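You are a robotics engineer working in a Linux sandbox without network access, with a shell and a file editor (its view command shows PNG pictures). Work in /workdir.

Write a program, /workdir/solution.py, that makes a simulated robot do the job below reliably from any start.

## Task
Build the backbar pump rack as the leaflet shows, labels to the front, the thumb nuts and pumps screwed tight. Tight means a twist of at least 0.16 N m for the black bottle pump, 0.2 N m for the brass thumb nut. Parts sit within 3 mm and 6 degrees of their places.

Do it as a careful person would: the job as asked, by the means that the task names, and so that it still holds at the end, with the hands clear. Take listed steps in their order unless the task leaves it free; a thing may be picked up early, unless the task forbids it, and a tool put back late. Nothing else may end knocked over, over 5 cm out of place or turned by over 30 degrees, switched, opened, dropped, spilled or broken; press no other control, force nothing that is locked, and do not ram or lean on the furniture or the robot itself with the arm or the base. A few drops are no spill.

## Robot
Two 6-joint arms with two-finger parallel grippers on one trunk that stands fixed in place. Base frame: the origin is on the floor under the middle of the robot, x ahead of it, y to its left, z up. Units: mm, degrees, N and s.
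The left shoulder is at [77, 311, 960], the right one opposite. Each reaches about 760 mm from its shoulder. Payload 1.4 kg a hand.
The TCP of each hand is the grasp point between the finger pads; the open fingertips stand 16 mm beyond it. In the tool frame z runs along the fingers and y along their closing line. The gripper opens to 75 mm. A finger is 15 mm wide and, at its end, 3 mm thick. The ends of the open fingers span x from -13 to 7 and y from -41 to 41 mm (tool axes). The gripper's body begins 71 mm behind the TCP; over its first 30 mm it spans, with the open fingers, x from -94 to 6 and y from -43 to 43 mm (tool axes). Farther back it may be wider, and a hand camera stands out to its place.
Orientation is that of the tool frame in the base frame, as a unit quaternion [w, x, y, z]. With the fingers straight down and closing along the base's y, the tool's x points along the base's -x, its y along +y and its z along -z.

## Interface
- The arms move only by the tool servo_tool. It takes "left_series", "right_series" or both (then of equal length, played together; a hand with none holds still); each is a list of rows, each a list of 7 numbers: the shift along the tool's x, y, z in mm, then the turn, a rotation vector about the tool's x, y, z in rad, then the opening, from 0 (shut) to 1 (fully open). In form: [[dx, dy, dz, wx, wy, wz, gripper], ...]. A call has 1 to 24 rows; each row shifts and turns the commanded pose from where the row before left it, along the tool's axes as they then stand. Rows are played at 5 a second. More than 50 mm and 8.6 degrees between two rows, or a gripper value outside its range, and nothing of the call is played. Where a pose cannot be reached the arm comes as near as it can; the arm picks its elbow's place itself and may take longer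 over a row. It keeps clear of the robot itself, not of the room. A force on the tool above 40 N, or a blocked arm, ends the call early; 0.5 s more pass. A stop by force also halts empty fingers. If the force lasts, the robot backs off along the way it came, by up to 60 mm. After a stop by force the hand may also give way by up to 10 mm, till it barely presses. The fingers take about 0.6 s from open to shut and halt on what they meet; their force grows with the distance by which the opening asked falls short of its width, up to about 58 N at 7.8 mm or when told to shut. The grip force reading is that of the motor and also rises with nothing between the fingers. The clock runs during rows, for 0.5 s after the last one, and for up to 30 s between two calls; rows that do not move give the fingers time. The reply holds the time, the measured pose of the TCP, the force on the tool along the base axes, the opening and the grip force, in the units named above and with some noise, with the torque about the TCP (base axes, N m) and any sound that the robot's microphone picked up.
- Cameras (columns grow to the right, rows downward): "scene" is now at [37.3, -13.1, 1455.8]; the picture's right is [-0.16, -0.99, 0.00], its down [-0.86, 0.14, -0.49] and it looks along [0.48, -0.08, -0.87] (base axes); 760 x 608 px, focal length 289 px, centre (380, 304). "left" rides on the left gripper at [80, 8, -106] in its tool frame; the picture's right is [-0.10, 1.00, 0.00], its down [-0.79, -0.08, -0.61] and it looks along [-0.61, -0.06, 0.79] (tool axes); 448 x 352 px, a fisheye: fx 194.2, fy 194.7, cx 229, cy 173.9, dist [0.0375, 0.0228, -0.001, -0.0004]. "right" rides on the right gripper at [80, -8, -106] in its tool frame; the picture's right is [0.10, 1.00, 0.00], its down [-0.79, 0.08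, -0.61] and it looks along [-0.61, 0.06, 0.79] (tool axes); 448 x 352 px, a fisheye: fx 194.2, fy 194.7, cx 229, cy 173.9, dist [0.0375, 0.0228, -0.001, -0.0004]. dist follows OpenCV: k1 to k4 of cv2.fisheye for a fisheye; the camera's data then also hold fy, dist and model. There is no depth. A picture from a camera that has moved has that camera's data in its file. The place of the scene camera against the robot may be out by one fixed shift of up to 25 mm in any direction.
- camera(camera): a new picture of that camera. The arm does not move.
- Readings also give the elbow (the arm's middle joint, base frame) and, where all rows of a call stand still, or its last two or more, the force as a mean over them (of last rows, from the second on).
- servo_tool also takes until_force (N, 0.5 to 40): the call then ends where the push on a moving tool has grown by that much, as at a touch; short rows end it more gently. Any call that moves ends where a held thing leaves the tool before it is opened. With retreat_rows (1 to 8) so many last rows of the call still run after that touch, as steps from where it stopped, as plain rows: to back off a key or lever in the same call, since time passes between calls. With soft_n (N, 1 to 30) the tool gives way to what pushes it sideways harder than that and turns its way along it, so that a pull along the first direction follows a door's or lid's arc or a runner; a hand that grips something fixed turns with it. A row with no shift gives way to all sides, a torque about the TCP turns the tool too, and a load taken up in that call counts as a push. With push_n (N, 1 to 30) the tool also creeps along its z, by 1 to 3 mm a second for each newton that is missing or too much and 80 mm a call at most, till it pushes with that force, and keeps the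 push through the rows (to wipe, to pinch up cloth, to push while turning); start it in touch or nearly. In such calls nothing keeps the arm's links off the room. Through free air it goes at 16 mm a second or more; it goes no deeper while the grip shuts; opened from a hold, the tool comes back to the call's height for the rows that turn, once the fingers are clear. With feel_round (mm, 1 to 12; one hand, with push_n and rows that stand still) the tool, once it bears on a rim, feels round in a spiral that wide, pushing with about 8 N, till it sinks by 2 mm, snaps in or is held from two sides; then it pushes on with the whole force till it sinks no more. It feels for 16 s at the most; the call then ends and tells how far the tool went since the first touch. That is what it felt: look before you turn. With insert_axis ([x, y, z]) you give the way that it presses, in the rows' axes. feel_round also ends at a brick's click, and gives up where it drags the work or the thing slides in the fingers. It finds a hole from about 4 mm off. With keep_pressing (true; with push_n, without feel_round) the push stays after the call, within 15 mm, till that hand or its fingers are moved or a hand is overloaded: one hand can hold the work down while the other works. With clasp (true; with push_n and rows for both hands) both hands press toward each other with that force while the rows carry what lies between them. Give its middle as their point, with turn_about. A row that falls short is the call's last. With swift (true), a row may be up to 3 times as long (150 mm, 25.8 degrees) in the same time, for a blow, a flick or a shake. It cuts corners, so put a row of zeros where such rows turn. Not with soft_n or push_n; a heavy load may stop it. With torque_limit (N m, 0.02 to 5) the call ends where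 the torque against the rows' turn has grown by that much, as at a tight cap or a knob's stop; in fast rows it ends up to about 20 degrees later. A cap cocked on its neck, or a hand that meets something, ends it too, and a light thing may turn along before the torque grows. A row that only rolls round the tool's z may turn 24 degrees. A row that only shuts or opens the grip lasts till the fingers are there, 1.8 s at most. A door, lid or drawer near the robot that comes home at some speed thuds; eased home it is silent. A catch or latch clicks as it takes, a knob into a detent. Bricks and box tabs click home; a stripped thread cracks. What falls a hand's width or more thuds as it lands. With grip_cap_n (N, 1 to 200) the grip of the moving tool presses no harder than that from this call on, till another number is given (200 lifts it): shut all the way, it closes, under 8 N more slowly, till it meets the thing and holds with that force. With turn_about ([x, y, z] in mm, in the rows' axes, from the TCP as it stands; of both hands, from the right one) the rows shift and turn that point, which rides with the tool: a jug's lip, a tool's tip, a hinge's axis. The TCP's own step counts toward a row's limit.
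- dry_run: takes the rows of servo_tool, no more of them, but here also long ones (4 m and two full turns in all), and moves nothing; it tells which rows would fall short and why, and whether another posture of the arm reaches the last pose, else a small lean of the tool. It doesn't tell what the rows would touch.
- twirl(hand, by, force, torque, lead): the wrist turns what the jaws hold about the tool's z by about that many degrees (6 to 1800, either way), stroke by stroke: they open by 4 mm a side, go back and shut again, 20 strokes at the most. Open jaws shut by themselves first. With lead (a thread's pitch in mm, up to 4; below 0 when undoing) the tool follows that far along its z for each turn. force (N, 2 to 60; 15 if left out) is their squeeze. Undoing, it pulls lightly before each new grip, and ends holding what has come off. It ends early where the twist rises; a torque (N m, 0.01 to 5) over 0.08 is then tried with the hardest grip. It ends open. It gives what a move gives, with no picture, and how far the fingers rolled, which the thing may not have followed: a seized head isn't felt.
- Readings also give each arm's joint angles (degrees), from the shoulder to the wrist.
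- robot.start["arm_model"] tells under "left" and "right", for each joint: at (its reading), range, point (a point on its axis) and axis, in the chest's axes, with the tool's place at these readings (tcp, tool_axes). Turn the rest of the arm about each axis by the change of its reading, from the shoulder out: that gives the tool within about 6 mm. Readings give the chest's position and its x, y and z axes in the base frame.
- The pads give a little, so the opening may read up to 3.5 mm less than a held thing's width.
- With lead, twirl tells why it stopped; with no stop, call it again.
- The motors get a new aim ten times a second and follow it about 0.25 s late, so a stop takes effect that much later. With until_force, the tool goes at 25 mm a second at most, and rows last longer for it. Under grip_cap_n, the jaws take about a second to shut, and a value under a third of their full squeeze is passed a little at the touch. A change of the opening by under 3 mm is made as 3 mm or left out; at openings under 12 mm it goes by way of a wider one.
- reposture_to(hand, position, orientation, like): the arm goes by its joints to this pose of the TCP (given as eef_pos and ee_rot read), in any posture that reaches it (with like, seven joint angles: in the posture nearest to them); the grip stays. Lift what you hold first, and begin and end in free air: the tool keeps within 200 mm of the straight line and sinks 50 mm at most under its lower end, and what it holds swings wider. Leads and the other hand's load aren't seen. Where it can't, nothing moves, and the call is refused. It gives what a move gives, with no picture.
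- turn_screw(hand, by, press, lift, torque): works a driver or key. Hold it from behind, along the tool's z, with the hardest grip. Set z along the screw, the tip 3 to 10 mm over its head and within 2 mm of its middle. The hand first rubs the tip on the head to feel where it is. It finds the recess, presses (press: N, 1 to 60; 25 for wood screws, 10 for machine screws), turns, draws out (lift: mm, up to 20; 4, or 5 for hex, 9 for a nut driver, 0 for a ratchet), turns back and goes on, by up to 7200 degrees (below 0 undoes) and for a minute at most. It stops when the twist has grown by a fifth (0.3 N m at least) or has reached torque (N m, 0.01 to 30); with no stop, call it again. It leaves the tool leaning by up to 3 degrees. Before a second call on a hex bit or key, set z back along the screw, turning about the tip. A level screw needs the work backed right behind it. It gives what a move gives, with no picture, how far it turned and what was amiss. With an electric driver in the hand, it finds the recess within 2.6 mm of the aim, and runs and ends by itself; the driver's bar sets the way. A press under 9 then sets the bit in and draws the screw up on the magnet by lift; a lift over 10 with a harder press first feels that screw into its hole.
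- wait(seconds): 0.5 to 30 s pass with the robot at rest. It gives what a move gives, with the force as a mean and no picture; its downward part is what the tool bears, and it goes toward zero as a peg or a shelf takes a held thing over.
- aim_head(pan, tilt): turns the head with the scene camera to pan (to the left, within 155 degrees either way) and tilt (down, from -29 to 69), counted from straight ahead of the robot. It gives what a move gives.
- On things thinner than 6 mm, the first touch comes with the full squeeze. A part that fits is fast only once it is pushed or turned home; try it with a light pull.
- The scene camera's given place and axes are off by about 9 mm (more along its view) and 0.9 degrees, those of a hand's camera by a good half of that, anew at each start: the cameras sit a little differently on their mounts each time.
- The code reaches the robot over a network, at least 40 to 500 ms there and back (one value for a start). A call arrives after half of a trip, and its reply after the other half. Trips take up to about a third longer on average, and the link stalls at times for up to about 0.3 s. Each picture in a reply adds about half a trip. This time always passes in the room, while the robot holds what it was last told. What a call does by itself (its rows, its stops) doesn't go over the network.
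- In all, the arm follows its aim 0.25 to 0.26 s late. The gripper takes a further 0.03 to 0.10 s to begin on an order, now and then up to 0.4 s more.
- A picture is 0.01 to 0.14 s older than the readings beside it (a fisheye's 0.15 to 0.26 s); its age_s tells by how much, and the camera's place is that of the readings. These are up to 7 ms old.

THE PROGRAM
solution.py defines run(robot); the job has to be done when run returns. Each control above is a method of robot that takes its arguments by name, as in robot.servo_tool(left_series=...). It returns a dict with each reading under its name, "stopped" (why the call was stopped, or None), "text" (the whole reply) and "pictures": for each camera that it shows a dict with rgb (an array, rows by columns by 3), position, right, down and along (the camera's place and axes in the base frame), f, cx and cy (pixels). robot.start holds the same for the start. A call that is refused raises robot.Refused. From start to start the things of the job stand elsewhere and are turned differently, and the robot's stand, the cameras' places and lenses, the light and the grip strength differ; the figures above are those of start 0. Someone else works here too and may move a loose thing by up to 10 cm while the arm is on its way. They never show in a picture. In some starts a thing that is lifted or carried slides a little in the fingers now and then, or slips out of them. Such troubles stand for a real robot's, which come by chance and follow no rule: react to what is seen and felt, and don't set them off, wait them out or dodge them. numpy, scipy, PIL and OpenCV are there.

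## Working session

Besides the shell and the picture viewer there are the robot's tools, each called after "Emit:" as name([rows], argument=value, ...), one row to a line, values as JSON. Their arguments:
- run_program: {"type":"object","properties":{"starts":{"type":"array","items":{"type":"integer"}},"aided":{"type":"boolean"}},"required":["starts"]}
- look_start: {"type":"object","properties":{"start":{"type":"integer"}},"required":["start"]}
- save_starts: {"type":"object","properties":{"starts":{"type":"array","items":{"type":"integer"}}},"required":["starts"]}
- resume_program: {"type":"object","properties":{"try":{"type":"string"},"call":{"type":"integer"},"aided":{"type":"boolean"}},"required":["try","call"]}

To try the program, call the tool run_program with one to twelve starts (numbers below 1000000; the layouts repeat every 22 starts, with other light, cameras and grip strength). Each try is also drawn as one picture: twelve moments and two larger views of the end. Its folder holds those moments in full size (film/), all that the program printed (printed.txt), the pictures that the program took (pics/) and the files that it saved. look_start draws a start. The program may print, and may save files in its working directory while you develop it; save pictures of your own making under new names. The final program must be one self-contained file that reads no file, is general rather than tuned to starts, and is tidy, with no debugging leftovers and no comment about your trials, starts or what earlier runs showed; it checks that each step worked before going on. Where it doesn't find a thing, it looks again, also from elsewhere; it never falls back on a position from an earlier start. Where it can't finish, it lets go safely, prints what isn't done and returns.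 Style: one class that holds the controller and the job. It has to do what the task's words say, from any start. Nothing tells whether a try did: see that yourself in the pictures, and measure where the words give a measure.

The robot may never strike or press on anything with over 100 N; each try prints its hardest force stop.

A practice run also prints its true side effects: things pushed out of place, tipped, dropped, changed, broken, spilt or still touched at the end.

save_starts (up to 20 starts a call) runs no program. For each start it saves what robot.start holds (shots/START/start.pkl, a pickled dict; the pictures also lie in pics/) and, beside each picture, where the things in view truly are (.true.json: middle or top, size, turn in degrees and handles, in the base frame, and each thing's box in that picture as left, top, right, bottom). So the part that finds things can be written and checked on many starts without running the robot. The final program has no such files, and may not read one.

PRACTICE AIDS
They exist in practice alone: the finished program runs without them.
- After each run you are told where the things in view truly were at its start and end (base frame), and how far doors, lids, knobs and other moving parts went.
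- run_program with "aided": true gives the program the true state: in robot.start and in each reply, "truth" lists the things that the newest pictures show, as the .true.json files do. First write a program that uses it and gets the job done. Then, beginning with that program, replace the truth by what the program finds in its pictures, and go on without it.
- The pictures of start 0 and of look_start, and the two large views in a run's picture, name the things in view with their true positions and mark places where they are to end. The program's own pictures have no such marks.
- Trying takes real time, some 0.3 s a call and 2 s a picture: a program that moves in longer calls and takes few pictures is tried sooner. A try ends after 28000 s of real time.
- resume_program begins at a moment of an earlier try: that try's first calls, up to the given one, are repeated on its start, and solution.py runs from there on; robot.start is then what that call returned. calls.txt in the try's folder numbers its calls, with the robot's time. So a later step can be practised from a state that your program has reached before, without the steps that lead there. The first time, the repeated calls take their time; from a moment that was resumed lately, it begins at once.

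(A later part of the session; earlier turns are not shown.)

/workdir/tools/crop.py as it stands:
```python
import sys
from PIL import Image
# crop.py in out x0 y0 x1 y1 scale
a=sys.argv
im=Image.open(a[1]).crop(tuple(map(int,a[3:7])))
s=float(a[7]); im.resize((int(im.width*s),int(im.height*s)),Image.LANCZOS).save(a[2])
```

```bash
cd /workdir; cat > tools/lay.py <<'E'
import json,glob,pickle
import numpy as np
def things(s):
    out={}
    for c in ['scene','left','right']:
        for x in json.load(open(f'/workdir/shots/{s}/pics/000_{c}.true.json'))['things']:
            if 'size' in x: out[(x['name'],tuple(x['centre']))]=x
    return list(out.values())
if __name__=='__main__':
  for s in range(24):
    T=things(s)
    d=pickle.load(open(f'/workdir/shots/{s}/start.pkl','rb'))
    def f(k): return ' '.join('(%d,%d,%d)'%(x['centre'][0],x['centre'][1],x['yaw']) for x in T if k in x['name'])
    print(s,'z',T[0]['foot_top_z'],'chest',d['chest position'],'f',d['pictures']['scene']['f'],d['pictures']['left']['f'],'rack',f('rack'),'pumps',f('bottle pump')[:14],'B',f('backbar'))
    print('      tags',f('purple name'),'keep',f('keeper'),'pan',f('pan'),'grate',f('grate'),'nuts',f('nut'))
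E
sleep 5; python3 tools/lay.py; pip list 2>/dev/null; which gcc g++ cc
```

```text
0 z [740.0, 863.0] chest [0.2, 0.1, 960.1] f 289.1 194.2 rack  pumps (479,248,-90)  B (518,163,148) (572,326,-89) (749,290,25)
      tags (405,32,-95) keep (549,-238,-1) pan (632,-324,3) grate (608,-409,-10) nuts (400,-163,-78) (444,-368,-118)
1 z [740.0, 863.0] chest [0.0, 0.1, 960.1] f 283.5 194.2 rack  pumps (379,248,-90)  B (544,145,-5) (641,284,-100) (446,326,-152)
      tags (352,23,-97) keep (421,-215,-2) pan (566,-313,2) grate (507,-420,-7) nuts (301,-325,-99) (356,-314,-72)
2 z [740.0, 863.0] chest [-0.0, 0.1, 960.1] f 338.7 194.2 rack  pumps (429,298,-90)  B (727,324,-167) (469,212,139) (586,205,84)
      tags (386,82,-85) keep (503,-169,-1) pan (533,-271,-165) grate (554,-381,171) nuts (341,-253,-73) (356,-375,-72)
3 z [740.0, 863.0] chest [-0.1, -0.1, 960.0] f 351.3 194.2 rack  pumps (429,298,-90)  B (731,281,-17) (348,343,-158) (653,270,-155)
      tags (378,24,-71) keep (502,-180,-5) pan (515,-383,177) grate (550,-306,-2) nuts (349,-248,33) (377,-360,-100)
4 z [740.0, 863.0] chest [0.1, 0.0, 960.1] f 286.7 194.2 rack  pumps (429,348,-90)  B (459,258,33) (459,436,-47) (375,207,-12)
      tags (389,25,-78) keep (498,-133,0) pan (527,-207,1) grate (545,-304,-163) nuts (350,-249,-39) (372,-312,-111)
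5 z [740.0, 863.0] chest [-0.2, -0.2, 960.1] f 394.3 194.2 rack  pumps (479,248,-90)  B (591,315,39) (755,265,76) (507,165,-54)
      tags (425,-14,-108) keep (550,-222,-3) pan (598,-299,-1) grate (571,-411,-29) nuts (455,-287,-85) (439,-372,-103)
6 z [740.0, 863.0] chest [-0.2, 0.0, 959.9] f 325.6 194.2 rack  pumps (429,348,-90)  B (360,403,101) (566,260,-131) (529,426,48)
      tags (402,33,-90) keep (495,-136,1) pan (535,-227,-2) grate (640,-299,179) nuts (371,-198,-80) (354,-301,132)
7 z [740.0, 863.0] chest [-0.0, -0.1, 960.0] f 375.6 194.2 rack  pumps (479,348,-90)  B (512,245,-6) (740,381,-129) (411,222,-129)
      tags (433,49,-103) keep (531,-126,-5) pan (575,-200,2) grate (591,-307,20) nuts (436,-187,-97) (429,-301,-80)
8 z [740.0, 863.0] chest [-0.1, 0.1, 960.1] f 325.6 194.2 rack  pumps (429,298,-90)  B (562,200,-99) (581,376,179) (414,219,-129)
      tags (394,52,-100) keep (498,-166,5) pan (580,-245,1) grate (518,-364,-23) nuts (396,-233,-88) (367,-323,-63)
9 z [740.0, 863.0] chest [-0.1, -0.1, 960.0] f 314.8 194.2 rack  pumps (429,198,-90)  B (534,273,-83) (432,279,-171) (493,108,176)
      tags (357,-47,-93) keep (509,-273,-5) pan (522,-373,-3) grate (512,-469,163) nuts (368,-335,-83) (384,-389,107)
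10 z [740.0, 863.0] chest [-0.0, 0.3, 959.9] f 344.4 194.2 rack  pumps (429,198,-90)  B (748,210,41) (353,212,-78) (519,124,-158)
      tags (369,33,-101) keep (470,-276,7) pan (425,-484,179) grate (527,-393,177) nuts (349,-364,-81) (360,-422,-78)
11 z [740.0, 863.0] chest [0.1, 0.1, 960.1] f 300.0 194.2 rack  pumps (429,298,-90)  B (721,352,5) (373,232,80) (549,218,-94)
      tags (379,34,-95) keep (502,-186,1) pan (578,-277,-7) grate (540,-364,6) nuts (382,-126,63) (437,-270,-118)
12 z [740.0, 863.0] chest [-0.0, -0.1, 960.1] f 294.3 194.2 rack  pumps (379,348,-90)  B (662,368,113) (304,422,61) (347,213,163)
      tags (346,48,-89) keep (467,-127,-7) pan (509,-344,-6) grate (507,-252,-6) nuts (292,-115,21) (344,-269,-55)
13 z [740.0, 863.0] chest [-0.2, -0.1, 960.0] f 343.3 194.2 rack (524,15,-90) pumps (429,298,-90)  B (581,200,-176) (753,249,-90) (356,267,14)
      tags (378,48,-81) keep (511,-185,2) pan (549,-311,-170) grate (559,-389,-180) nuts (345,-233,2) (399,-274,-88)
14 z [740.0, 863.0] chest [-0.0, -0.2, 960.0] f 329.0 194.2 rack  pumps (429,298,-90)  B (466,207,-9) (715,301,113) (380,232,73)
      tags (364,46,-102) keep (454,-184,1) pan (530,-260,1) grate (511,-330,-1) nuts (393,-270,151) (361,-322,-102)
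15 z [740.0, 863.0] chest [0.1, 0.2, 959.9] f 293.3 194.2 rack  pumps (379,348,-90)  B (331,429,-5) (407,430,-135) (667,410,-57)
      tags (301,26,-85) keep (435,-134,2) pan (583,-218,4) grate (454,-300,178) nuts (449,-235,111) (361,-226,-82)
16 z [740.0, 863.0] chest [0.0, 0.1, 960.0] f 316.1 194.2 rack  pumps (379,348,-90)  B (514,430,11) (604,343,55) (317,288,-98)
      tags (343,79,-86) keep (440,-119,-1) pan (473,-224,0) grate (518,-309,4) nuts (329,-187,-64) (285,-184,-87)
17 z [740.0, 863.0] chest [0.1, -0.0, 960.0] f 377.1 194.2 rack  pumps (429,248,-90)  B (583,177,-85) (663,290,-178) (355,264,-76)
      tags (386,25,-96) keep (509,-238,1) pan (530,-303,0) grate (547,-389,-15) nuts (369,-180,-119) (419,-388,-94)
18 z [740.0, 863.0] chest [-0.1, -0.0, 959.9] f 362.1 194.2 rack  pumps (620,-128,-135 B (676,-77,-148) (664,-308,-120) (524,-146,-10)
      tags (408,-282,-149) keep (346,-510,-44) pan (272,-609,-19) grate (189,-693,140) nuts (197,-498,-149) (143,-480,-151)
19 z [740.0, 863.0] chest [0.0, -0.0, 960.0] f 362.4 194.2 rack  pumps (429,398,-90)  B (369,326,-84) (571,299,-115) (595,465,-82)
      tags (367,119,-88) keep (511,-62,-1) pan (544,-142,-9) grate (523,-239,7) nuts (384,-142,130) (382,-211,167)
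20 z [740.0, 863.0] chest [-0.2, 0.0, 960.1] f 315.7 194.2 rack  pumps (429,398,-90)  B (474,313,58) (520,482,161) (692,420,-9)
      tags (365,104,-93) keep (500,-72,3) pan (644,-149,-177) grate (633,-231,6) nuts (400,-149,-141) (446,-275,35)
21 z [740.0, 863.0] chest [0.1, -0.2, 960.1] f 389.2 194.2 rack  pumps (429,198,-90)  B (595,276,6) (516,114,-28) (596,119,66)
      tags (412,28,-92) keep (459,-263,0) pan (549,-378,-3) grate (503,-485,159) nuts (409,-325,45) (357,-434,60)
22 z [740.0, 863.0] chest [-0.1, -0.1, 959.9] f 317.4 194.2 rack  pumps (479,248,-90)  B (518,163,148) (572,326,-89) (749,290,25)
      tags (405,32,-95) keep (549,-238,-1) pan (632,-324,3) grate (608,-409,-10) nuts (400,-163,-78) (444,-368,-118)
23 z [740.0, 863.0] chest [-0.0, 0.2, 960.1] f 311.0 194.2 rack  pumps (379,248,-90)  B (544,145,-5) (641,284,-100) (446,326,-152)
      tags (352,23,-97) keep (421,-215,-2) pan (566,-313,2) grate (507,-420,-7) nuts (301,-325,-99) (356,-314,-72)which: no gcc in (/usr/local/sbin:/usr/local/bin:/usr/sbin:/usr/bin:/sbin:/bin)
which: no g++ in (/usr/local/sbin:/usr/local/bin:/usr/sbin:/usr/bin:/sbin:/bin)
which: no cc in (/usr/local/sbin:/usr/local/bin:/usr/sbin:/usr/bin:/sbin:/bin)
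```

```bash
cd /workdir; cat > tools/kin0.py <<'E'
import pickle, numpy as np
from scipy.spatial.transform import Rotation as Ro
np.set_printoptions(precision=2,suppress=True,linewidth=150)
for s in [0,7,18]:
  d=pickle.load(open(f'/workdir/shots/{s}/start.pkl','rb'))
  for h in ['left','right']:
    m=d['arm_model'][h]
    at=np.array(m['at']);P=np.array(m['point']);A=np.array(m['axis'])
    def fk(q):
        R=np.eye(3);t=np.zeros(3);pts=[];ax=[]
        for i in range(7):
            pts.append(R@P[i]+t);ax.append(R@A[i])
            if i==2: continue
            a=A[i]/np.linalg.norm(A[i])
            Ri=Ro.from_rotvec(a*np.radians(q[i]-at[i])).as_matrix()
            t=t+R@(P[i]-Ri@P[i]);R=R@Ri
        return R@np.array(m['tcp'])+t,R@np.array(m['tool_axes']).T,np.array(pts),np.array(ax)
    p,R,pts,ax=fk([0,0,0,90,0,90,0])
    print(s,h,m['at'],'\n tcp',p,'\n',R.T.ravel(),'\n',np.c_[pts,ax])
E
python3 tools/kin0.py | head -70; python3 tools/crop.py shots/18/pics/000_scene.png v/a.png 0 0 760 608 1.5; python3 tools/crop.py shots/7/pics/000_left.png v/b.png 0 0 448 352 2.5
```

```text
0 left [-31.86, 4.73, 0.0, 94.88, 80.24, 90.61, -31.51] 
 tcp [565.37 299.97 280.06] 
 [ 0. -0. -1.  0.  1.  0.  1. -0.  0.] 
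 [[ 60.   300.   -40.9    0.     0.    -1.  ]
 [ 79.98 299.94  -0.     0.     1.     0.  ]
 [ 79.98 299.94  -0.     0.     0.     0.  ]
 [ 79.99 299.95 264.     0.     1.     0.  ]
 [325.01 299.94 324.05   0.     1.     0.  ]
 [399.01 299.99 363.56   0.    -0.     1.  ]
 [434.31 299.98 324.02  -1.     0.    -0.  ]]
0 right [38.22, 5.31, 0.0, 87.0, 87.01, 89.34, 38.07] 
 tcp [ 565.34 -300.    279.98] 
 [-0.  0. -1. -0.  1.  0.  1.  0. -0.] 
 [[  60.   -300.    -40.9     0.      0.      1.  ]
 [  80.01 -299.97    0.      0.      1.      0.  ]
 [  80.01 -299.97    0.      0.      0.      0.  ]
 [  80.   -299.99  264.03    0.      1.      0.  ]
 [ 325.01 -299.93  323.96    0.      1.      0.  ]
 [ 398.99 -300.04  363.47   -0.      0.     -1.  ]
 [ 434.32 -299.97  323.97    1.      0.     -0.  ]]
7 left [-38.59, 3.17, 0.0, 96.23, 80.06, 90.29, -38.47] 
 tcp [565.4  300.   279.92] 
 [-0.  0. -1. -0.  1.  0.  1.  0. -0.] 
 [[ 60.   300.   -40.9    0.     0.    -1.  ]
 [ 79.99 300.04   0.    -0.     1.     0.  ]
 [ 79.99 300.04   0.     0.     0.     0.  ]
 [ 80.06 299.98 264.01  -0.     1.    -0.  ]
 [325.08 299.99 324.03  -0.     1.    -0.  ]
 [399.15 300.01 363.39   0.     0.     1.  ]
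 [434.38 300.07 323.97  -1.    -0.     0.  ]]
7 right [-27.58, 5.52, 0.0, 94.21, 80.66, 90.7, -27.43] 
 tcp [ 565.18 -300.05  280.11] 
 [ 0. -0. -1.  0.  1. -0.  1. -0.  0.] 
 [[  60.   -300.    -40.9     0.      0.      1.  ]
 [  79.95 -299.96    0.     -0.      1.      0.  ]
 [  79.95 -299.96    0.      0.      0.      0.  ]
 [  79.96 -300.    264.03   -0.      1.      0.  ]
 [ 324.94 -300.02  323.99   -0.      1.      0.  ]
 [ 398.88 -300.04  363.54    0.      0.     -1.  ]
 [ 434.25 -300.04  324.07    1.     -0.      0.  ]]
18 left [-0.37, 3.78, 0.0, 95.58, 80.28, 90.61, -0.47] 
 tcp [565.34 299.99 280.02] 
 [ 0. -0. -1. -0.  1. -0.  1.  0.  0.] 
 [[ 60.   300.   -40.9    0.     0.    -1.  ]
 [ 80.   299.97   0.    -0.     1.     0.  ]
 [ 80.   299.97   0.     0.     0.     0.  ]
 [ 80.   299.96 263.97  -0.     1.     0.  ]
 [325.   299.93 324.02  -0.     1.    -0.  ]
 [399.05 299.98 363.56  -0.    -0.     1.  ]
 [434.3  299.96 324.04  -1.    -0.    -0.  ]]
18 right [2.73, -3.82, 0.0, 103.09, 80.18, 89.47, 2.61] 
 tcp [ 565.32 -300.03  280.01] 
 [ 0. -0. -1.  0.  1. -0.  1. -0.  0.] 
 [[  60.   -300.    -40.9     0.      0.      1.  ]
 [  80.02 -299.95   -0.     -0.      1.      0.  ]
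 [  80.02 -299.95   -0.      0.      0.      0.  ]
 [  79.99 -300.01  263.99   -0.      1.     -0.  ]
 [ 325.   -299.99  324.04   -0.      1.     -0.  ]
 [ 398.98 -300.    363.48    0.     -0.     -1.  ]
 [ 434.31 -299.96  324.01    1.     -0.      0.  ]]
```

View /workdir/v/a.png

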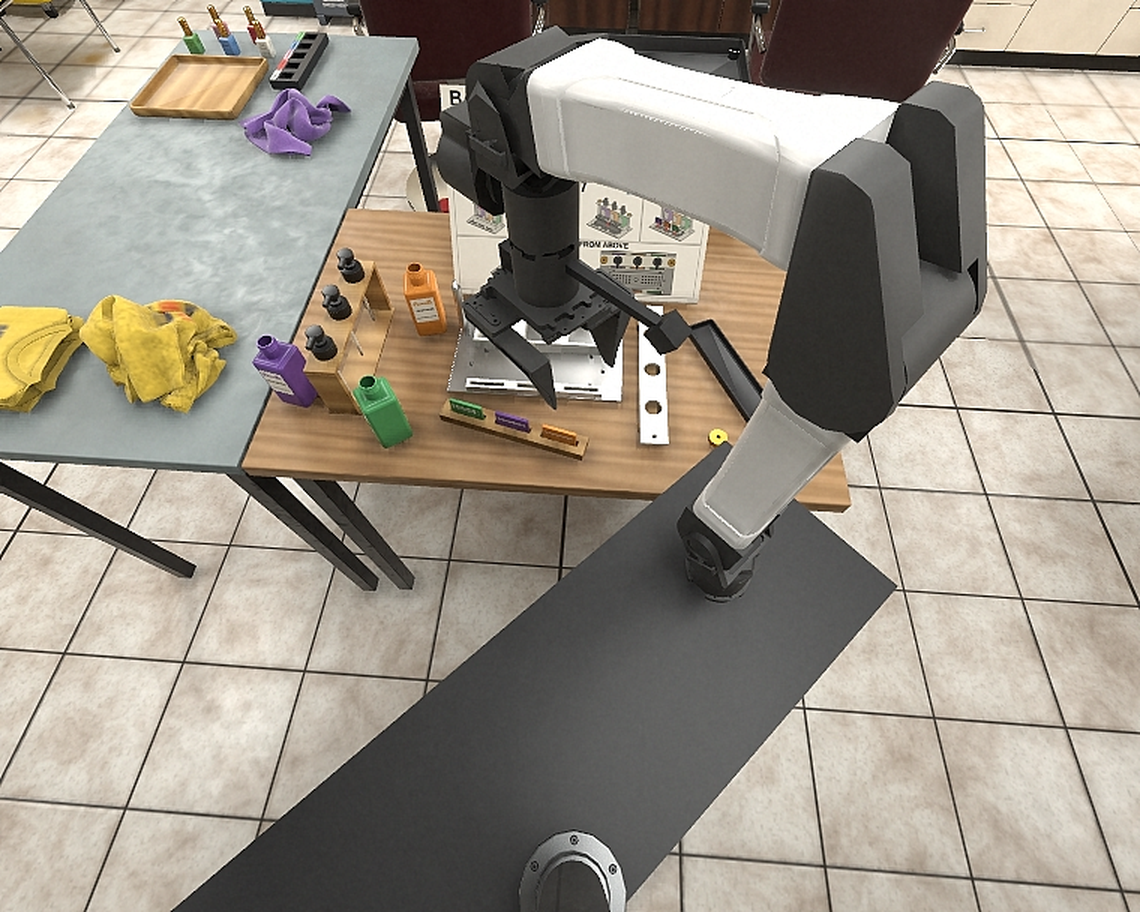

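View /workdir/v/b.png

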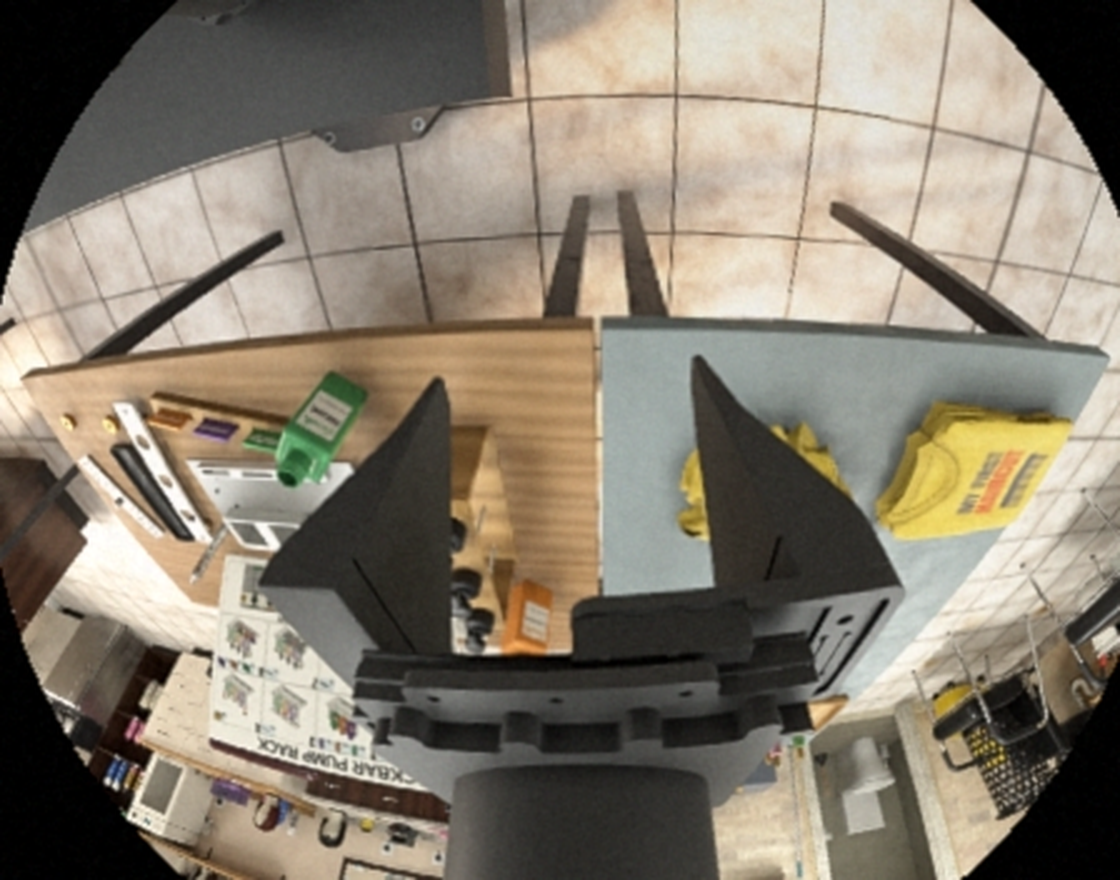

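```bash
cd /workdir; cat > tools/kin.py <<'E'
import numpy as np
from scipy.spatial.transform import Rotation as Ro
SIDE={'left':1,'right':-1}
LO=np.array([-148,-88,2,-88,2,-118.]);HI=np.array([173,118,175,88,178,118.])
def rot(axis,deg):
    return Ro.from_rotvec(np.asarray(axis,float)*np.radians(deg)).as_matrix()
X,Y,Z=np.eye(3)
def pose(R,p):
    T=np.eye(4);T[:3,:3]=R;T[:3,3]=p;return T
def fk(h,q):
    s=SIDE[h]
    R=rot(Z,-s*q[0]);p=np.array([60,300*s,960.])+R@[20,0,0]
    R=R@rot(Y,q[1]);p=p+R@[0,0,264]
    R=R@rot(Y,q[2]-90);p=p+R@[245,0,60]
    R=R@rot(Y,q[3]);p=p+R@[74,0,0]
    R=R@rot(Z,s*(q[4]-90))
    R=R@rot(X,-s*q[5]);p=p+R@[166.3,0,-44]
    return pose(R@np.array([[0,0,1],[0,1,0],[-1,0,0.]]),p)
def ik(h,T):
    s=SIDE[h];R=T[:3,:3]
    W=T[:3,3]-166.3*R[:,2]-44*R[:,0]-[60,300*s,960]
    az=np.degrees(np.arctan2(W[1],W[0]));A=rot(Z,az)
    W=A.T@W-[20,0,0];z=A.T@R[:,2]
    pitch=np.degrees(np.arctan2(-z[2],z[0]));yaw=np.degrees(np.arcsin(np.clip(z[1],-1,1)))
    if pitch<-90: pitch+=360
    J=W-74*rot(Y,pitch)[:,0]
    d=np.hypot(J[0],J[2]);a,b=264,np.hypot(245,60)
    c=np.clip((a*a+b*b-d*d)/(2*a*b),-1,1);inner=np.degrees(np.arccos(c))
    q2=np.degrees(np.arctan2(J[0],J[2])-np.arccos(np.clip((a*a+d*d-b*b)/(2*a*d),-1,1)))
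    q3=180-inner+np.degrees(np.arctan2(60,245))
    q4=pitch-(q2+q3-90)
    y=(A@rot(Y,pitch)@rot(Z,yaw)).T@R[:,1]
    q6=-s*np.degrees(np.arctan2(y[2],y[1]))
    return np.array([-s*az,q2,q3,q4,90+s*yaw,q6]),a+b-d
def tool(az,tilt,roll=0):
    """fingers point toward azimuth az, tilted from straight down"""
    return rot(Z,az)@rot(Y,-tilt)@np.diag([-1.,1,-1])@rot(Z,roll)
def reach(h,T):
    q,slack=ik(h,T)
    return min(slack,np.min(q-LO),np.min(HI-q))
if __name__=='__main__':
    import pickle
    np.set_printoptions(precision=2,suppress=True,linewidth=150)
    for s in [0,7,18]:
        d=pickle.load(open(f'/workdir/shots/{s}/start.pkl','rb'))
        for h in SIDE:
            q=np.delete(d[h+'_joint angles'],2);T=fk(h,q)
            print(q,T[:3,3],d[h+'_eef_pos'],Ro.from_matrix(T[:3,:3]).as_quat(scalar_first=True),d[h+'_ee_rot'],ik(h,T)[0]-q)
    for r,z in [(620,860),(560,860),(500,860),(700,830),(660,750),(550,750),(620,960)]:
        print(r,z,[(t,[a for a in range(0,91,5) if reach('left',pose(tool(a,t),[60+r,300,z]))>4][-1:]) for t in range(0,80,10)])
E
python3 tools/kin.py
```

```text
[-31.9   4.7  94.9  80.2  90.6 -31.5] [ 264.72  456.55 1001.23] [264.8, 456.4, 1001.2] [-0.   -0.    1.    0.01] [-0.002, -0.002, 1.0, 0.005] [ 0. -0. -0.  0.  0.  0.]
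[38.2  5.3 87.  87.  89.3 38.1] [ 246.2  -116.34 1032.63] [246.1, -116.1, 1032.6] [ 0.   -0.    1.    0.01] [0.001, -0.001, 1.0, 0.008] [-0. -0.  0.  0.  0. -0.]
[-38.6   3.2  96.2  80.1  90.3 -38.5] [ 240.8   480.5  1002.32] [240.7, 480.3, 1002.3] [ 0. -0.  1.  0.] [0.002, -0.001, 1.0, 0.005] [ 0.  0. -0. -0.  0.  0.]
[-27.6   5.5  94.2  80.7  90.7 -27.4] [ 276.7  -438.43 1000.89] [277.0, -438.5, 1000.8] [-0.01  0.    1.   -0.  ] [-0.006, 0.002, 1.0, -0.003] [-0.  0. -0.  0.  0. -0.]
[-0.4  3.8 95.6 80.3 90.6 -0.5] [ 306.25  303.84 1002.09] [306.2, 303.7, 1002.2] [0.   0.   1.   0.01] [0.004, 0.001, 1.0, 0.005] [-0.  0. -0.  0.  0. -0.]
[  2.7  -3.8 103.1  80.2  89.5   2.6] [ 271.73 -286.56 1002.39] [272.0, -286.4, 1002.5] [ 0. -0.  1.  0.] [0.004, -0.001, 1.0, 0.005] [ 0. -0.  0. -0.  0.  0.]
620 860 [(0, []), (10, []), (20, []), (30, []), (40, [30]), (50, [50]), (60, [55]), (70, [60])]
560 860 [(0, []), (10, []), (20, []), (30, [50]), (40, [65]), (50, [70]), (60, [70]), (70, [70])]
500 860 [(0, [90]), (10, [90]), (20, [90]), (30, [90]), (40, [85]), (50, [85]), (60, [80]), (70, [75])]
700 830 [(0, []), (10, []), (20, []), (30, []), (40, []), (50, []), (60, [25]), (70, [35])]
660 750 [(0, []), (10, []), (20, []), (30, []), (40, []), (50, [35]), (60, [45]), (70, [50])]
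550 750 [(0, []), (10, []), (20, [60]), (30, [70]), (40, [75]), (50, [75]), (60, [75]), (70, [75])]
620 960 [(0, []), (10, []), (20, []), (30, []), (40, []), (50, [35]), (60, [45]), (70, [55])]
```

```bash
cd /workdir; cat > tools/ex1.py <<'E'
import time,pickle
np.set_printoptions(precision=2,suppress=True,linewidth=170)
class J:
    def __init__(s,robot):
        s.r=robot;s.last=robot.start
        s.cmd={h:s.meas(h) for h in SIDE};s.g={h:1. for h in SIDE}
    def meas(s,h):
        return pose(Ro.from_quat(s.last[h+'_ee_rot'],scalar_first=True).as_matrix(),s.last[h+'_eef_pos'])
    def go(s,h,T,g=None,step=30,rest=2):
        if g is not None: s.g[h]=g
        A=s.cmd[h];w=Ro.from_matrix(A[:3,:3].T@T[:3,:3]).as_rotvec();d=T[:3,3]-A[:3,3]
        n=int(max(1,np.ceil(np.linalg.norm(d)/step),np.ceil(np.degrees(np.linalg.norm(w))/7)))
        rows=[];R=A[:3,:3]
        for i in range(n):
            rows.append([*map(float,R.T@d/n),*map(float,w/n),s.g[h]]);R=R@Ro.from_rotvec(w/n).as_matrix()
        rows+=[[0]*6+[s.g[h]]]*rest
        for i in range(0,len(rows),24):
            t=time.time()
            s.last=s.r.servo_tool(**{h+'_series':rows[i:i+24]})
        s.cmd[h]=T;M=s.meas(h)
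        print(h,'t',s.last['time_s'],'rt %.1f'%(time.time()-t),'err',M[:3,3]-T[:3,3],np.degrees(Ro.from_matrix(M[:3,:3]@T[:3,:3].T).as_rotvec()),'F',s.last[h+'_ft_force'],s.last[h+'_wrist_torque'],s.last['stopped'],list(s.last['pictures']),'reach',reach(h,T))
    def pic(s,c):
        t=time.time();r=s.r.camera(camera=c);print('pic',c,time.time()-t,r.get('time_s'),list(r));return r
def run(robot):
    j=J(robot)
    print([k for k in dir(robot) if not k.startswith('_')])
    j.go('right',pose(tool(-30,0),[250,-450,1000]))
    print(j.last['text'])
    for i in range(3): j.go('right',j.cmd['right'])
    r=j.pic('scene');print(r['text']);print(r.get('truth'))
    # leaflet
    for p,t in [([600,-20,1010],85),([660,-40,980],80),([660,-100,980],80),([640,-100,900],70),([640,-20,900],70),([620,60,900],70),([640,60,990],80)]:
        j.go('right',pose(tool(10,t),p));j.pic('right')
    j.go('right',pose(tool(20,45),[520,-40,920]));j.pic('right');j.pic('scene')
    j.go('right',pose(tool(20,45),[520,-40,920]),g=0,rest=6);j.pic('right')
    for i in range(3): j.go('right',j.cmd['right'])
    j.go('right',pose(tool(-30,0),[250,-450,1000]),g=1)
    j.go('right',pose(tool(-30,0),[250,-450,1001]),g=1)
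    r=j.pic('scene')
E
cat tools/kin.py | sed '/^if __name__/,$d' > solution.py; cat tools/ex1.py >> solution.py
```

```text
(no output)
```

Emit:
run_program(starts=[13], aided=true)

```text
start 13: the program ran to its end; ended at 36 s after 30 calls; force stops 0; side effects: none; picture: runs/004_start13/film.png
truly, at the start (base frame, mm): purple backbar bottle middle [581.0, 200.0, 801.0], turned -176.0 degrees; purple name tag middle [378.0, 48.0, 763.0], turned -81.0 degrees; orange backbar bottle middle [753.0, 249.0, 801.0], turned -90.0 degrees; orange name tag middle [389.0, -23.0, 763.0], turned -81.0 degrees; green backbar bottle middle [356.0, 267.0, 801.0], turned 14.0 degrees; green name tag middle [366.0, 119.0, 763.0], turned -81.0 degrees; white keeper plate middle [511.0, -185.0, 756.0], turned 2.0 degrees; black drip pan middle [549.0, -311.0, 748.0], turned -170.0 degrees; steel drip grate middle [559.0, -389.0, 752.0], turned -180.0 degrees; black bottle pump middle [429.0, 298.0, 816.0], turned -90.0 degrees; black bottle pump middle [504.0, 298.0, 816.0], turned -90.0 degrees; black bottle pump middle [579.0, 298.0, 816.0], turned -90.0 degrees; brass thumb nut middle [345.0, -233.0, 746.0], turned 2.0 degrees; brass thumb nut middle [399.0, -274.0, 746.0], turned -88.0 degrees; wooden tag holder middle [378.0, 48.0, 748.0], turned -81.0 degrees; steel pump rack middle [524.0, 15.0, 801.0], turned -90.0 degrees
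truly, at the end (base frame, mm): purple backbar bottle middle [581.0, 200.0, 801.0], turned -176.0 degrees; purple name tag middle [378.0, 48.0, 763.0], turned -81.0 degrees; orange backbar bottle middle [753.0, 249.0, 801.0], turned -90.0 degrees; orange name tag middle [389.0, -23.0, 763.0], turned -81.0 degrees; green backbar bottle middle [356.0, 267.0, 801.0], turned 14.0 degrees; green name tag middle [366.0, 119.0, 763.0], turned -81.0 degrees; white keeper plate middle [511.0, -185.0, 756.0], turned 2.0 degrees; black drip pan middle [549.0, -311.0, 748.0], turned -170.0 degrees; steel drip grate middle [559.0, -389.0, 752.0], turned -180.0 degrees; black bottle pump middle [429.0, 298.0, 816.0], turned -90.0 degrees; black bottle pump middle [504.0, 298.0, 816.0], turned -90.0 degrees; black bottle pump middle [579.0, 298.0, 816.0], turned -90.0 degrees; brass thumb nut middle [345.0, -233.0, 746.0], turned 2.0 degrees; brass thumb nut middle [399.0, -274.0, 746.0], turned -88.0 degrees; wooden tag holder middle [378.0, 48.0, 748.0], turned -81.0 degrees; steel pump rack middle [524.0, 15.0, 801.0], turned -90.0 degrees
 -1.7, -0.6] [-0.01, -0.06, -0.02] None [] reach 63.44336815033532
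pic right 2.1945197582244873 None ['stopped', 'text', 'taken', 'truth', 'pictures']
right t 15.2 rt 1.6 err [  0.9   1.3 -12.2] [-0.01  1.4  -0.32] F [3.7, 1.8, -0.3] [0.0, 0.08, -0.02] None [] reach 59.3814637513285
pic right 1.5266642570495605 None ['stopped', 'text', 'taken', 'truth', 'pictures']
right t 16.9 rt 1.8 err [ 5.5 -0.4 12.5] [ 0.23 -1.86 -0.29] F [-0.2, 0.5, 1.3] [-0.04, -0.02, 0.0] None [] reach 62.06812504420555
pic right 1.343078374862671 None ['stopped', 'text', 'taken', 'truth', 'pictures']
right t 18.6 rt 1.9 err [ 1.8 -1.5  9.1] [ 0.32 -0.93  0.67] F [-4.2, -2.3, 0.4] [0.02, -0.09, 0.07] None [] reach 68.82262133688981
pic right 1.4821057319641113 None ['stopped', 'text', 'taken', 'truth', 'pictures']
right t 20.3 rt 1.8 err [ 0.4 -0.4  8. ] [ 0.39 -0.76  0.73] F [-3.0, -2.7, 1.8] [-0.03, 0.02, 0.1] None [] reach 61.3092919611087
pic right 2.3829691410064697 None ['stopped', 'text', 'taken', 'truth', 'pictures']
right t 22.2 rt 1.9 err [ -3.3   1.5 -19.5] [-0.98  1.98  0.42] F [-0.2, -0.3, -1.0] [0.01, 0.06, 0.02] None [] reach 53.038494688278945
pic right 1.556924819946289 None ['stopped', 'text', 'taken', 'truth', 'pictures']
right t 24.5 rt 2.4 err [ 1.5  3.9 -3.5] [-0.09 -0.28 -0.11] F [3.4, 2.0, -0.2] [0.01, -0.02, -0.02] None [] reach 72.04425662893973
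pic right 1.674262523651123 None ['stopped', 'text', 'taken', 'truth', 'pictures']
pic scene 1.6101620197296143 None ['stopped', 'text', 'taken', 'truth', 'pictures']
right t 27.1 rt 2.0 err [-0.1  3.3 -4.3] [-0.3   0.05 -0.04] F [2.3, 1.8, -0.6] [0.05, -0.05, 0.01] None [] reach 72.04425662893973
pic right 1.6946275234222412 None ['stopped', 'text', 'taken', 'truth', 'pictures']
right t 28.4 rt 1.1 err [-0.1  3.3 -4.3] [-0.3   0.05 -0.04] F [1.2, 0.6, -0.9] [0.06, -0.05, -0.01] None [] reach 72.04425662893973
right t 29.6 rt 1.2 err [-0.2  3.3 -4.2] [-0.3   0.05 -0.04] F [1.2, 1.3, -1.4] [0.0, -0.08, -0.01] None [] reach 72.04425662893973
right t 30.8 rt 1.6 err [-0.2  3.3 -4.1] [-0.3   0.05 -0.04] F [1.2, 1.3, -0.5] [0.01, -0.03, 0.01] None [] reach 72.04425662893973
right t 35.1 rt 5.8 err [ 3.   0.6 -0.9] [-0.02 -0.94 -0.13] F [-2.4, 2.2, -2.0] [0.02, -0.07, -0.06] None [] reach 7.971173292091507
right t 36.3 rt 1.3 err [ 2.7  0.7 -1.7] [ 0.01 -0.83 -0.02] F [-1.8, 0.6, -1.2] [-0.04, -0.06, -0.04] None [] reach 7.74266703461744
pic scene 2.0554709434509277 None ['stopped', 'text', 'taken', 'truth', 'pictures']
```

```bash
cd /workdir/runs/004_start13; ls . pics; head -c 5000 printed.txt; head -12 calls.txt | cut -c1-300
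```

```text
.:
calls.txt
film
film.png
pics
printed.txt
solution.py

pics:
000_left.json
000_left.png
000_right.json
000_right.png
000_scene.json
000_scene.png
006_scene.json
006_scene.png
008_right.json
008_right.png
011_right.json
011_right.png
013_right.json
013_right.png
015_right.json
015_right.png
017_right.json
017_right.png
020_right.json
020_right.png
022_right.json
022_right.png
024_right.json
024_right.png
025_scene.json
025_scene.png
027_right.json
027_right.png
035_scene.json
035_scene.png
['Refused', 'start']
right t 3.6 rt 4.5 err [-4.3  3.1  1.2] [-0.1   0.5  -0.27] F [-2.1, 1.6, -1.7] [-0.02, 0.03, -0.02] None [] reach 7.971173292091507
time_s: 3.6
left_eef_pos: [310.7, 122.3, 1004.3]
left_ee_rot: [0.0, -0.001, 1.0, -0.006]
left_ft_force: [0.4, -0.2, 1.0]
left_mean force: [-0.21, 0.24, 0.23]
left_wrist_torque: [-0.01, -0.03, 0.0]
left_opening: 75.0
left_finger_force: 0.1
left_joint angles: [30.8, 15.8, 0.0, 81.0, 82.8, 89.4, 30.9]
left_elbow: [138.9, 253.2, 1214.1]
right_eef_pos: [245.7, -446.9, 1001.2]
right_ee_rot: [-0.004, 0.261, 0.965, -0.002]
right_ft_force: [-2.1, 1.6, -1.7]
right_mean force: [-1.93, 2.21, -1.89]
right_wrist_torque: [-0.02, 0.03, -0.02]
right_opening: 75.0
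right_finger_force: 0.0
right_joint angles: [-36.8, 2.2, 0.0, 97.6, 80.5, 90.4, -6.6]
right_elbow: [84.2, -317.9, 1224.1]
right joints allow a turn about the tool's z of: [130.0, -110.0]
chest position: [-0.2, -0.1, 960.0]
chest axes: [[1.0, 0.0, 0.0], [0.0, 1.0, 0.0], [0.0, 0.0, 1.0]]
head pan, tilt: [-3.6, 59.3]
right t 4.8 rt 1.2 err [-4.3  3.   1.2] [-0.24  0.42 -0.27] F [-1.1, 2.0, -2.1] [0.01, 0.06, 0.0] None [] reach 7.971173292091507
right t 6.0 rt 1.2 err [-4.2  3.   1.2] [-0.24  0.42 -0.27] F [-2.4, 1.4, -0.9] [0.0, 0.06, -0.02] None [] reach 7.971173292091507
right t 7.1 rt 1.9 err [-4.2  2.9  1.3] [-0.24  0.42 -0.27] F [-1.8, 1.5, -1.2] [-0.01, -0.03, -0.02] None [] reach 7.971173292091507
pic scene 1.4659616947174072 None ['stopped', 'text', 'taken', 'truth', 'pictures']
taken
[{'name': 'purple backbar bottle', 'centre': [581.0, 200.0, 801.0], 'size': [48.0, 48.0, 123.0], 'yaw': -176.0, 'tilt': 0, 'foot_top_z': [740.0, 863.0]}, {'name': 'purple name tag', 'centre': [378.0, 48.0, 763.0], 'size': [50.0, 5.0, 36.0], 'yaw': -81.0, 'tilt': 0, 'foot_top_z': [745.0, 781.0]}, {'name': 'orange backbar bottle', 'centre': [753.0, 249.0, 801.0], 'size': [48.0, 48.0, 123.0], 'yaw': -90.0, 'tilt': 0, 'foot_top_z': [740.0, 863.0]}, {'name': 'orange name tag', 'centre': [389.0, -23.0, 763.0], 'size': [50.0, 5.0, 36.0], 'yaw': -81.0, 'tilt': 0, 'foot_top_z': [745.0, 781.0]}, {'name': 'green backbar bottle', 'centre': [356.0, 267.0, 801.0], 'size': [48.0, 48.0, 123.0], 'yaw': 14.0, 'tilt': 0, 'foot_top_z': [740.0, 863.0]}, {'name': 'green name tag', 'centre': [366.0, 119.0, 763.0], 'size': [50.0, 5.0, 36.0], 'yaw': -81.0, 'tilt': 0, 'foot_top_z': [745.0, 781.0]}, {'name': 'white keeper plate', 'centre': [511.0, -185.0, 756.0], 'size': [270.0, 40.0, 5.0], 'yaw': 2.0, 'tilt': 0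, 'foot_top_z': [754.0, 759.0]}, {'name': 'black drip pan', 'centre': [549.0, -311.0, 748.0], 'size': [200.0, 49.0, 16.0], 'yaw': -170.0, 'tilt': 0, 'foot_top_z': [740.0, 756.0]}, {'name': 'steel drip grate', 'centre': [559.0, -389.0, 752.0], 'size': [188.0, 40.0, 25.0], 'yaw': -180.0, 'tilt': 0, 'foot_top_z': [740.0, 765.0]}, {'name': 'black bottle pump', 'centre': [429.0, 298.0, 816.0], 'size': [32.0, 44.0, 139.0], 'yaw': -90.0, 'tilt': 0, 'foot_top_z': [747.0, 886.0]}, {'name': 'black bottle pump', 'centre': [504.0, 298.0, 816.0], 'size': [32.0, 44.0, 139.0], 'yaw': -90.0, 'tilt': 0, 'foot_top_z': [747.0, 886.0]}, {'name': 'black bottle pump', 'centre': [579.0, 298.0, 816.0], 'size': [32.0, 44.0, 139.0], 'yaw': -90.0, 'tilt': 0, 'foot_top_z': [747.0, 886.0]}, {'name': 'brass thumb nut', 'centre': [345.0, -233.0, 746.0], 'size': [26.0, 25.0, 13.0], 'yaw': 2.0, 'tilt': 0, 'foot_top_z': [740.0, 753.0]}, {'name': 'brass thumb nut', 'centre': [399.0, -274.0, 746.0], 'size': [26.0, 25.0, 13.0], 'yaw': -88.0, 'tilt': 0, 'foot_top_z': [740.0, 753.0]}, {'name': 'wooden tag holder', 'centre': [378.0, 48.0, 748.0], 'size': [224.0, 32.0, 16.0], 'yaw': -81.0, 'tilt': 0, 'foot_top_z': [740.0, 756.0]}, {'name': 'steel pump rack', 'centre': [524.0, 15.0, 801.0], 'size': [270.0, 150.0, 122.0], 'yaw': -90.0, 'tilt': 0, 'foot_top_z': [740.0, 862.0]}]
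right t 12.0 rt 4.7 err [-3.6 -3.6  0.4] [ 0.32  0.32 -0.19] F [-2.9, -2.6, -0.5] [0.02, 0.04, 0.01] None [] reach 53.62748270584881
pic right 1.6054491996765137 None ['stopped', 'text', 'taken', 'truth', 'pictures']
right t 13.7 rt 1.7 err [-0.3 -0.2  7. ] [ 0.13 -0.87 -0.07] F [-4.1, -1.7, -0.6] [-0.01, -0.06, -0.02] None [] reach 63.44336815033532
pic right 2.1945197582244873 None ['stopped', 'text', 'taken', 'truth', 'pictures']
right t 15.2 rt 1.6 err [  0.9   1.3 -12.2] [-0.01  1.4  -0.32] F [3.7, 1.8, -0.3] [0.0, 0.08, -0.02] None [] reach 59.3814637513285
pic right 1.5266642570495605 None ['stopped', 'text', 'taken', 'truth', 'pictures']
right t 16.9 rt 1.8 err [ 5.5 -0.4 12.5] [ 0.23 -1.86 -0.29] F [-0.2, 0.5, 1.3] [-0.04, -0.02, 0.0] None [] reach 62.06812504420555
pic right 1.343078374862671 None ['stopped', 'text', 'taken', 'truth', 'pictures']
right t 18.6 rt 1.9 err [ 1.8 -1.5  9.1] [ 0.32 -0.93  0.67] F [-4.2, -2.3, 0.4] [0.02, -0.09, 0.07] None [] reach 68.82262133688981
pic right 1.4821057319641113 None ['stopped', 'text', 'taken', 'truth', 'pictures']
right t 20.3 rt 1.8 err [ 0.4 -0.4  8. ] [ 0.39 -1 3.6 s servo_tool
2 4.8 s servo_tool
3 6.0 s servo_tool
4 7.1 s servo_tool
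5 7.2 s camera
6 12.0 s servo_tool
7 12.1 s camera
8 13.7 s servo_tool
9 13.8 s camera
10 15.2 s servo_tool
11 15.3 s camera
12 16.9 s servo_tool
```

View /workdir/runs/004_start13/film.png

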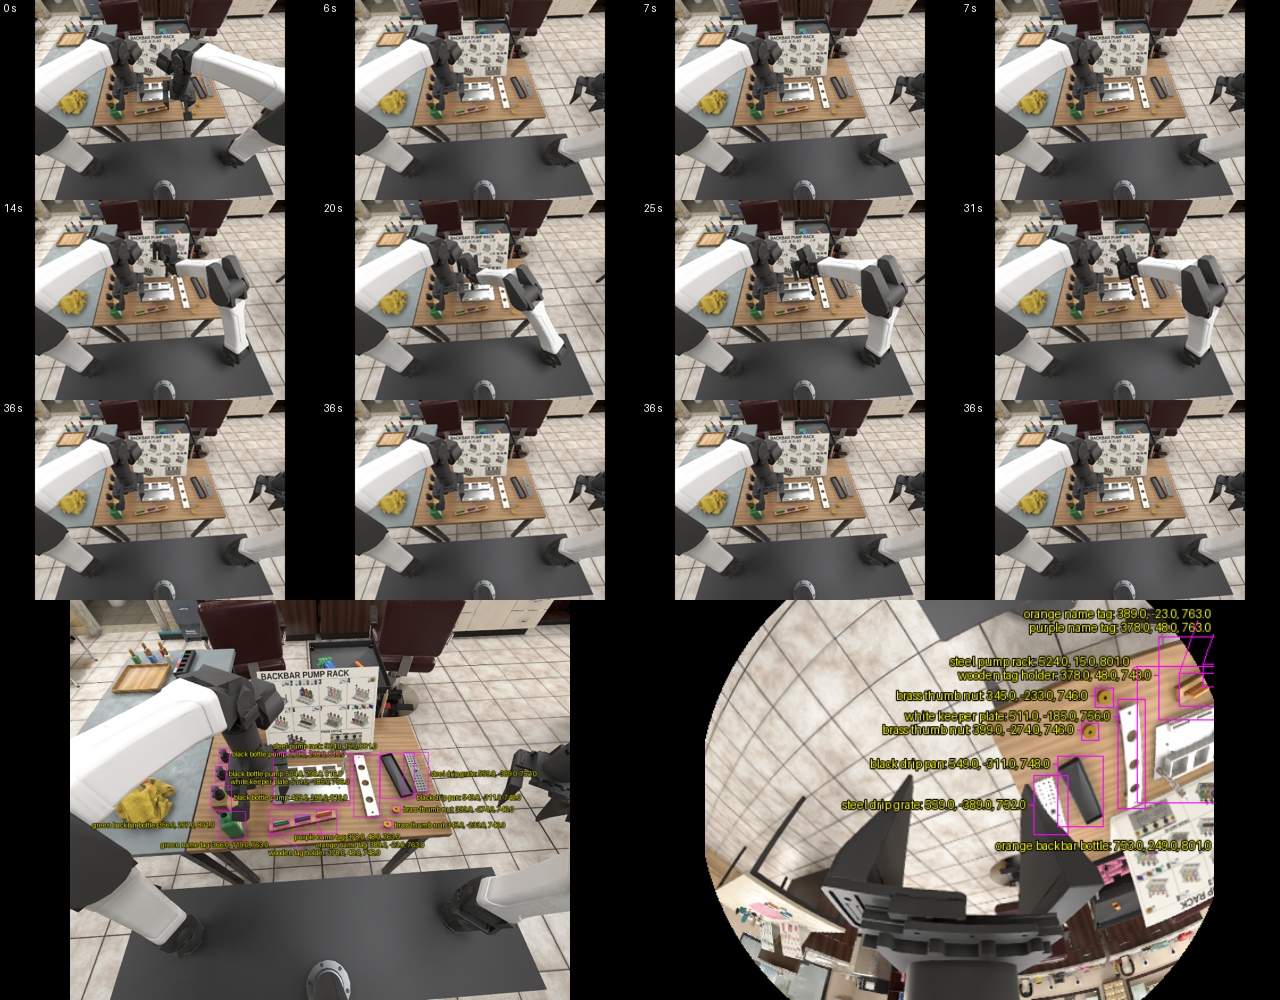

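```bash
cd /workdir; cat > tools/sheet.py <<'E'
import sys
from PIL import Image, ImageDraw
# sheet.py out scale cols files...   (hand pictures are turned upright)
out,s,c=sys.argv[1],float(sys.argv[2]),int(sys.argv[3]);fs=sys.argv[4:]
ims=[]
for f in fs:
    im=Image.open(f).convert('RGB')
    if im.width==448: im=im.rotate(180).crop((0,70,448,352))
    elif im.width==760: im=im.crop((170,120,618,402))
    im=im.resize((int(im.width*s),int(im.height*s)),Image.LANCZOS)
    ImageDraw.Draw(im).text((4,4),f.split('/')[-1],fill='yellow');ims.append(im)
w=max(i.width for i in ims);h=max(i.height for i in ims)
W=Image.new('RGB',(c*w,-(-len(ims)//c)*h))
for i,im in enumerate(ims): W.paste(im,((i%c)*w,(i//c)*h))
W.save(out)
E
cd runs/004_start13/pics; python3 /workdir/tools/sheet.py /workdir/v/a.png 2.1 2 008_right.png 011_right.png 013_right.png 015_right.png;python3 /workdir/tools/sheet.py /workdir/v/b.png 2.1 2 017_right.png 020_right.png 024_right.png 027_right.png
```

```text
(no output)
```

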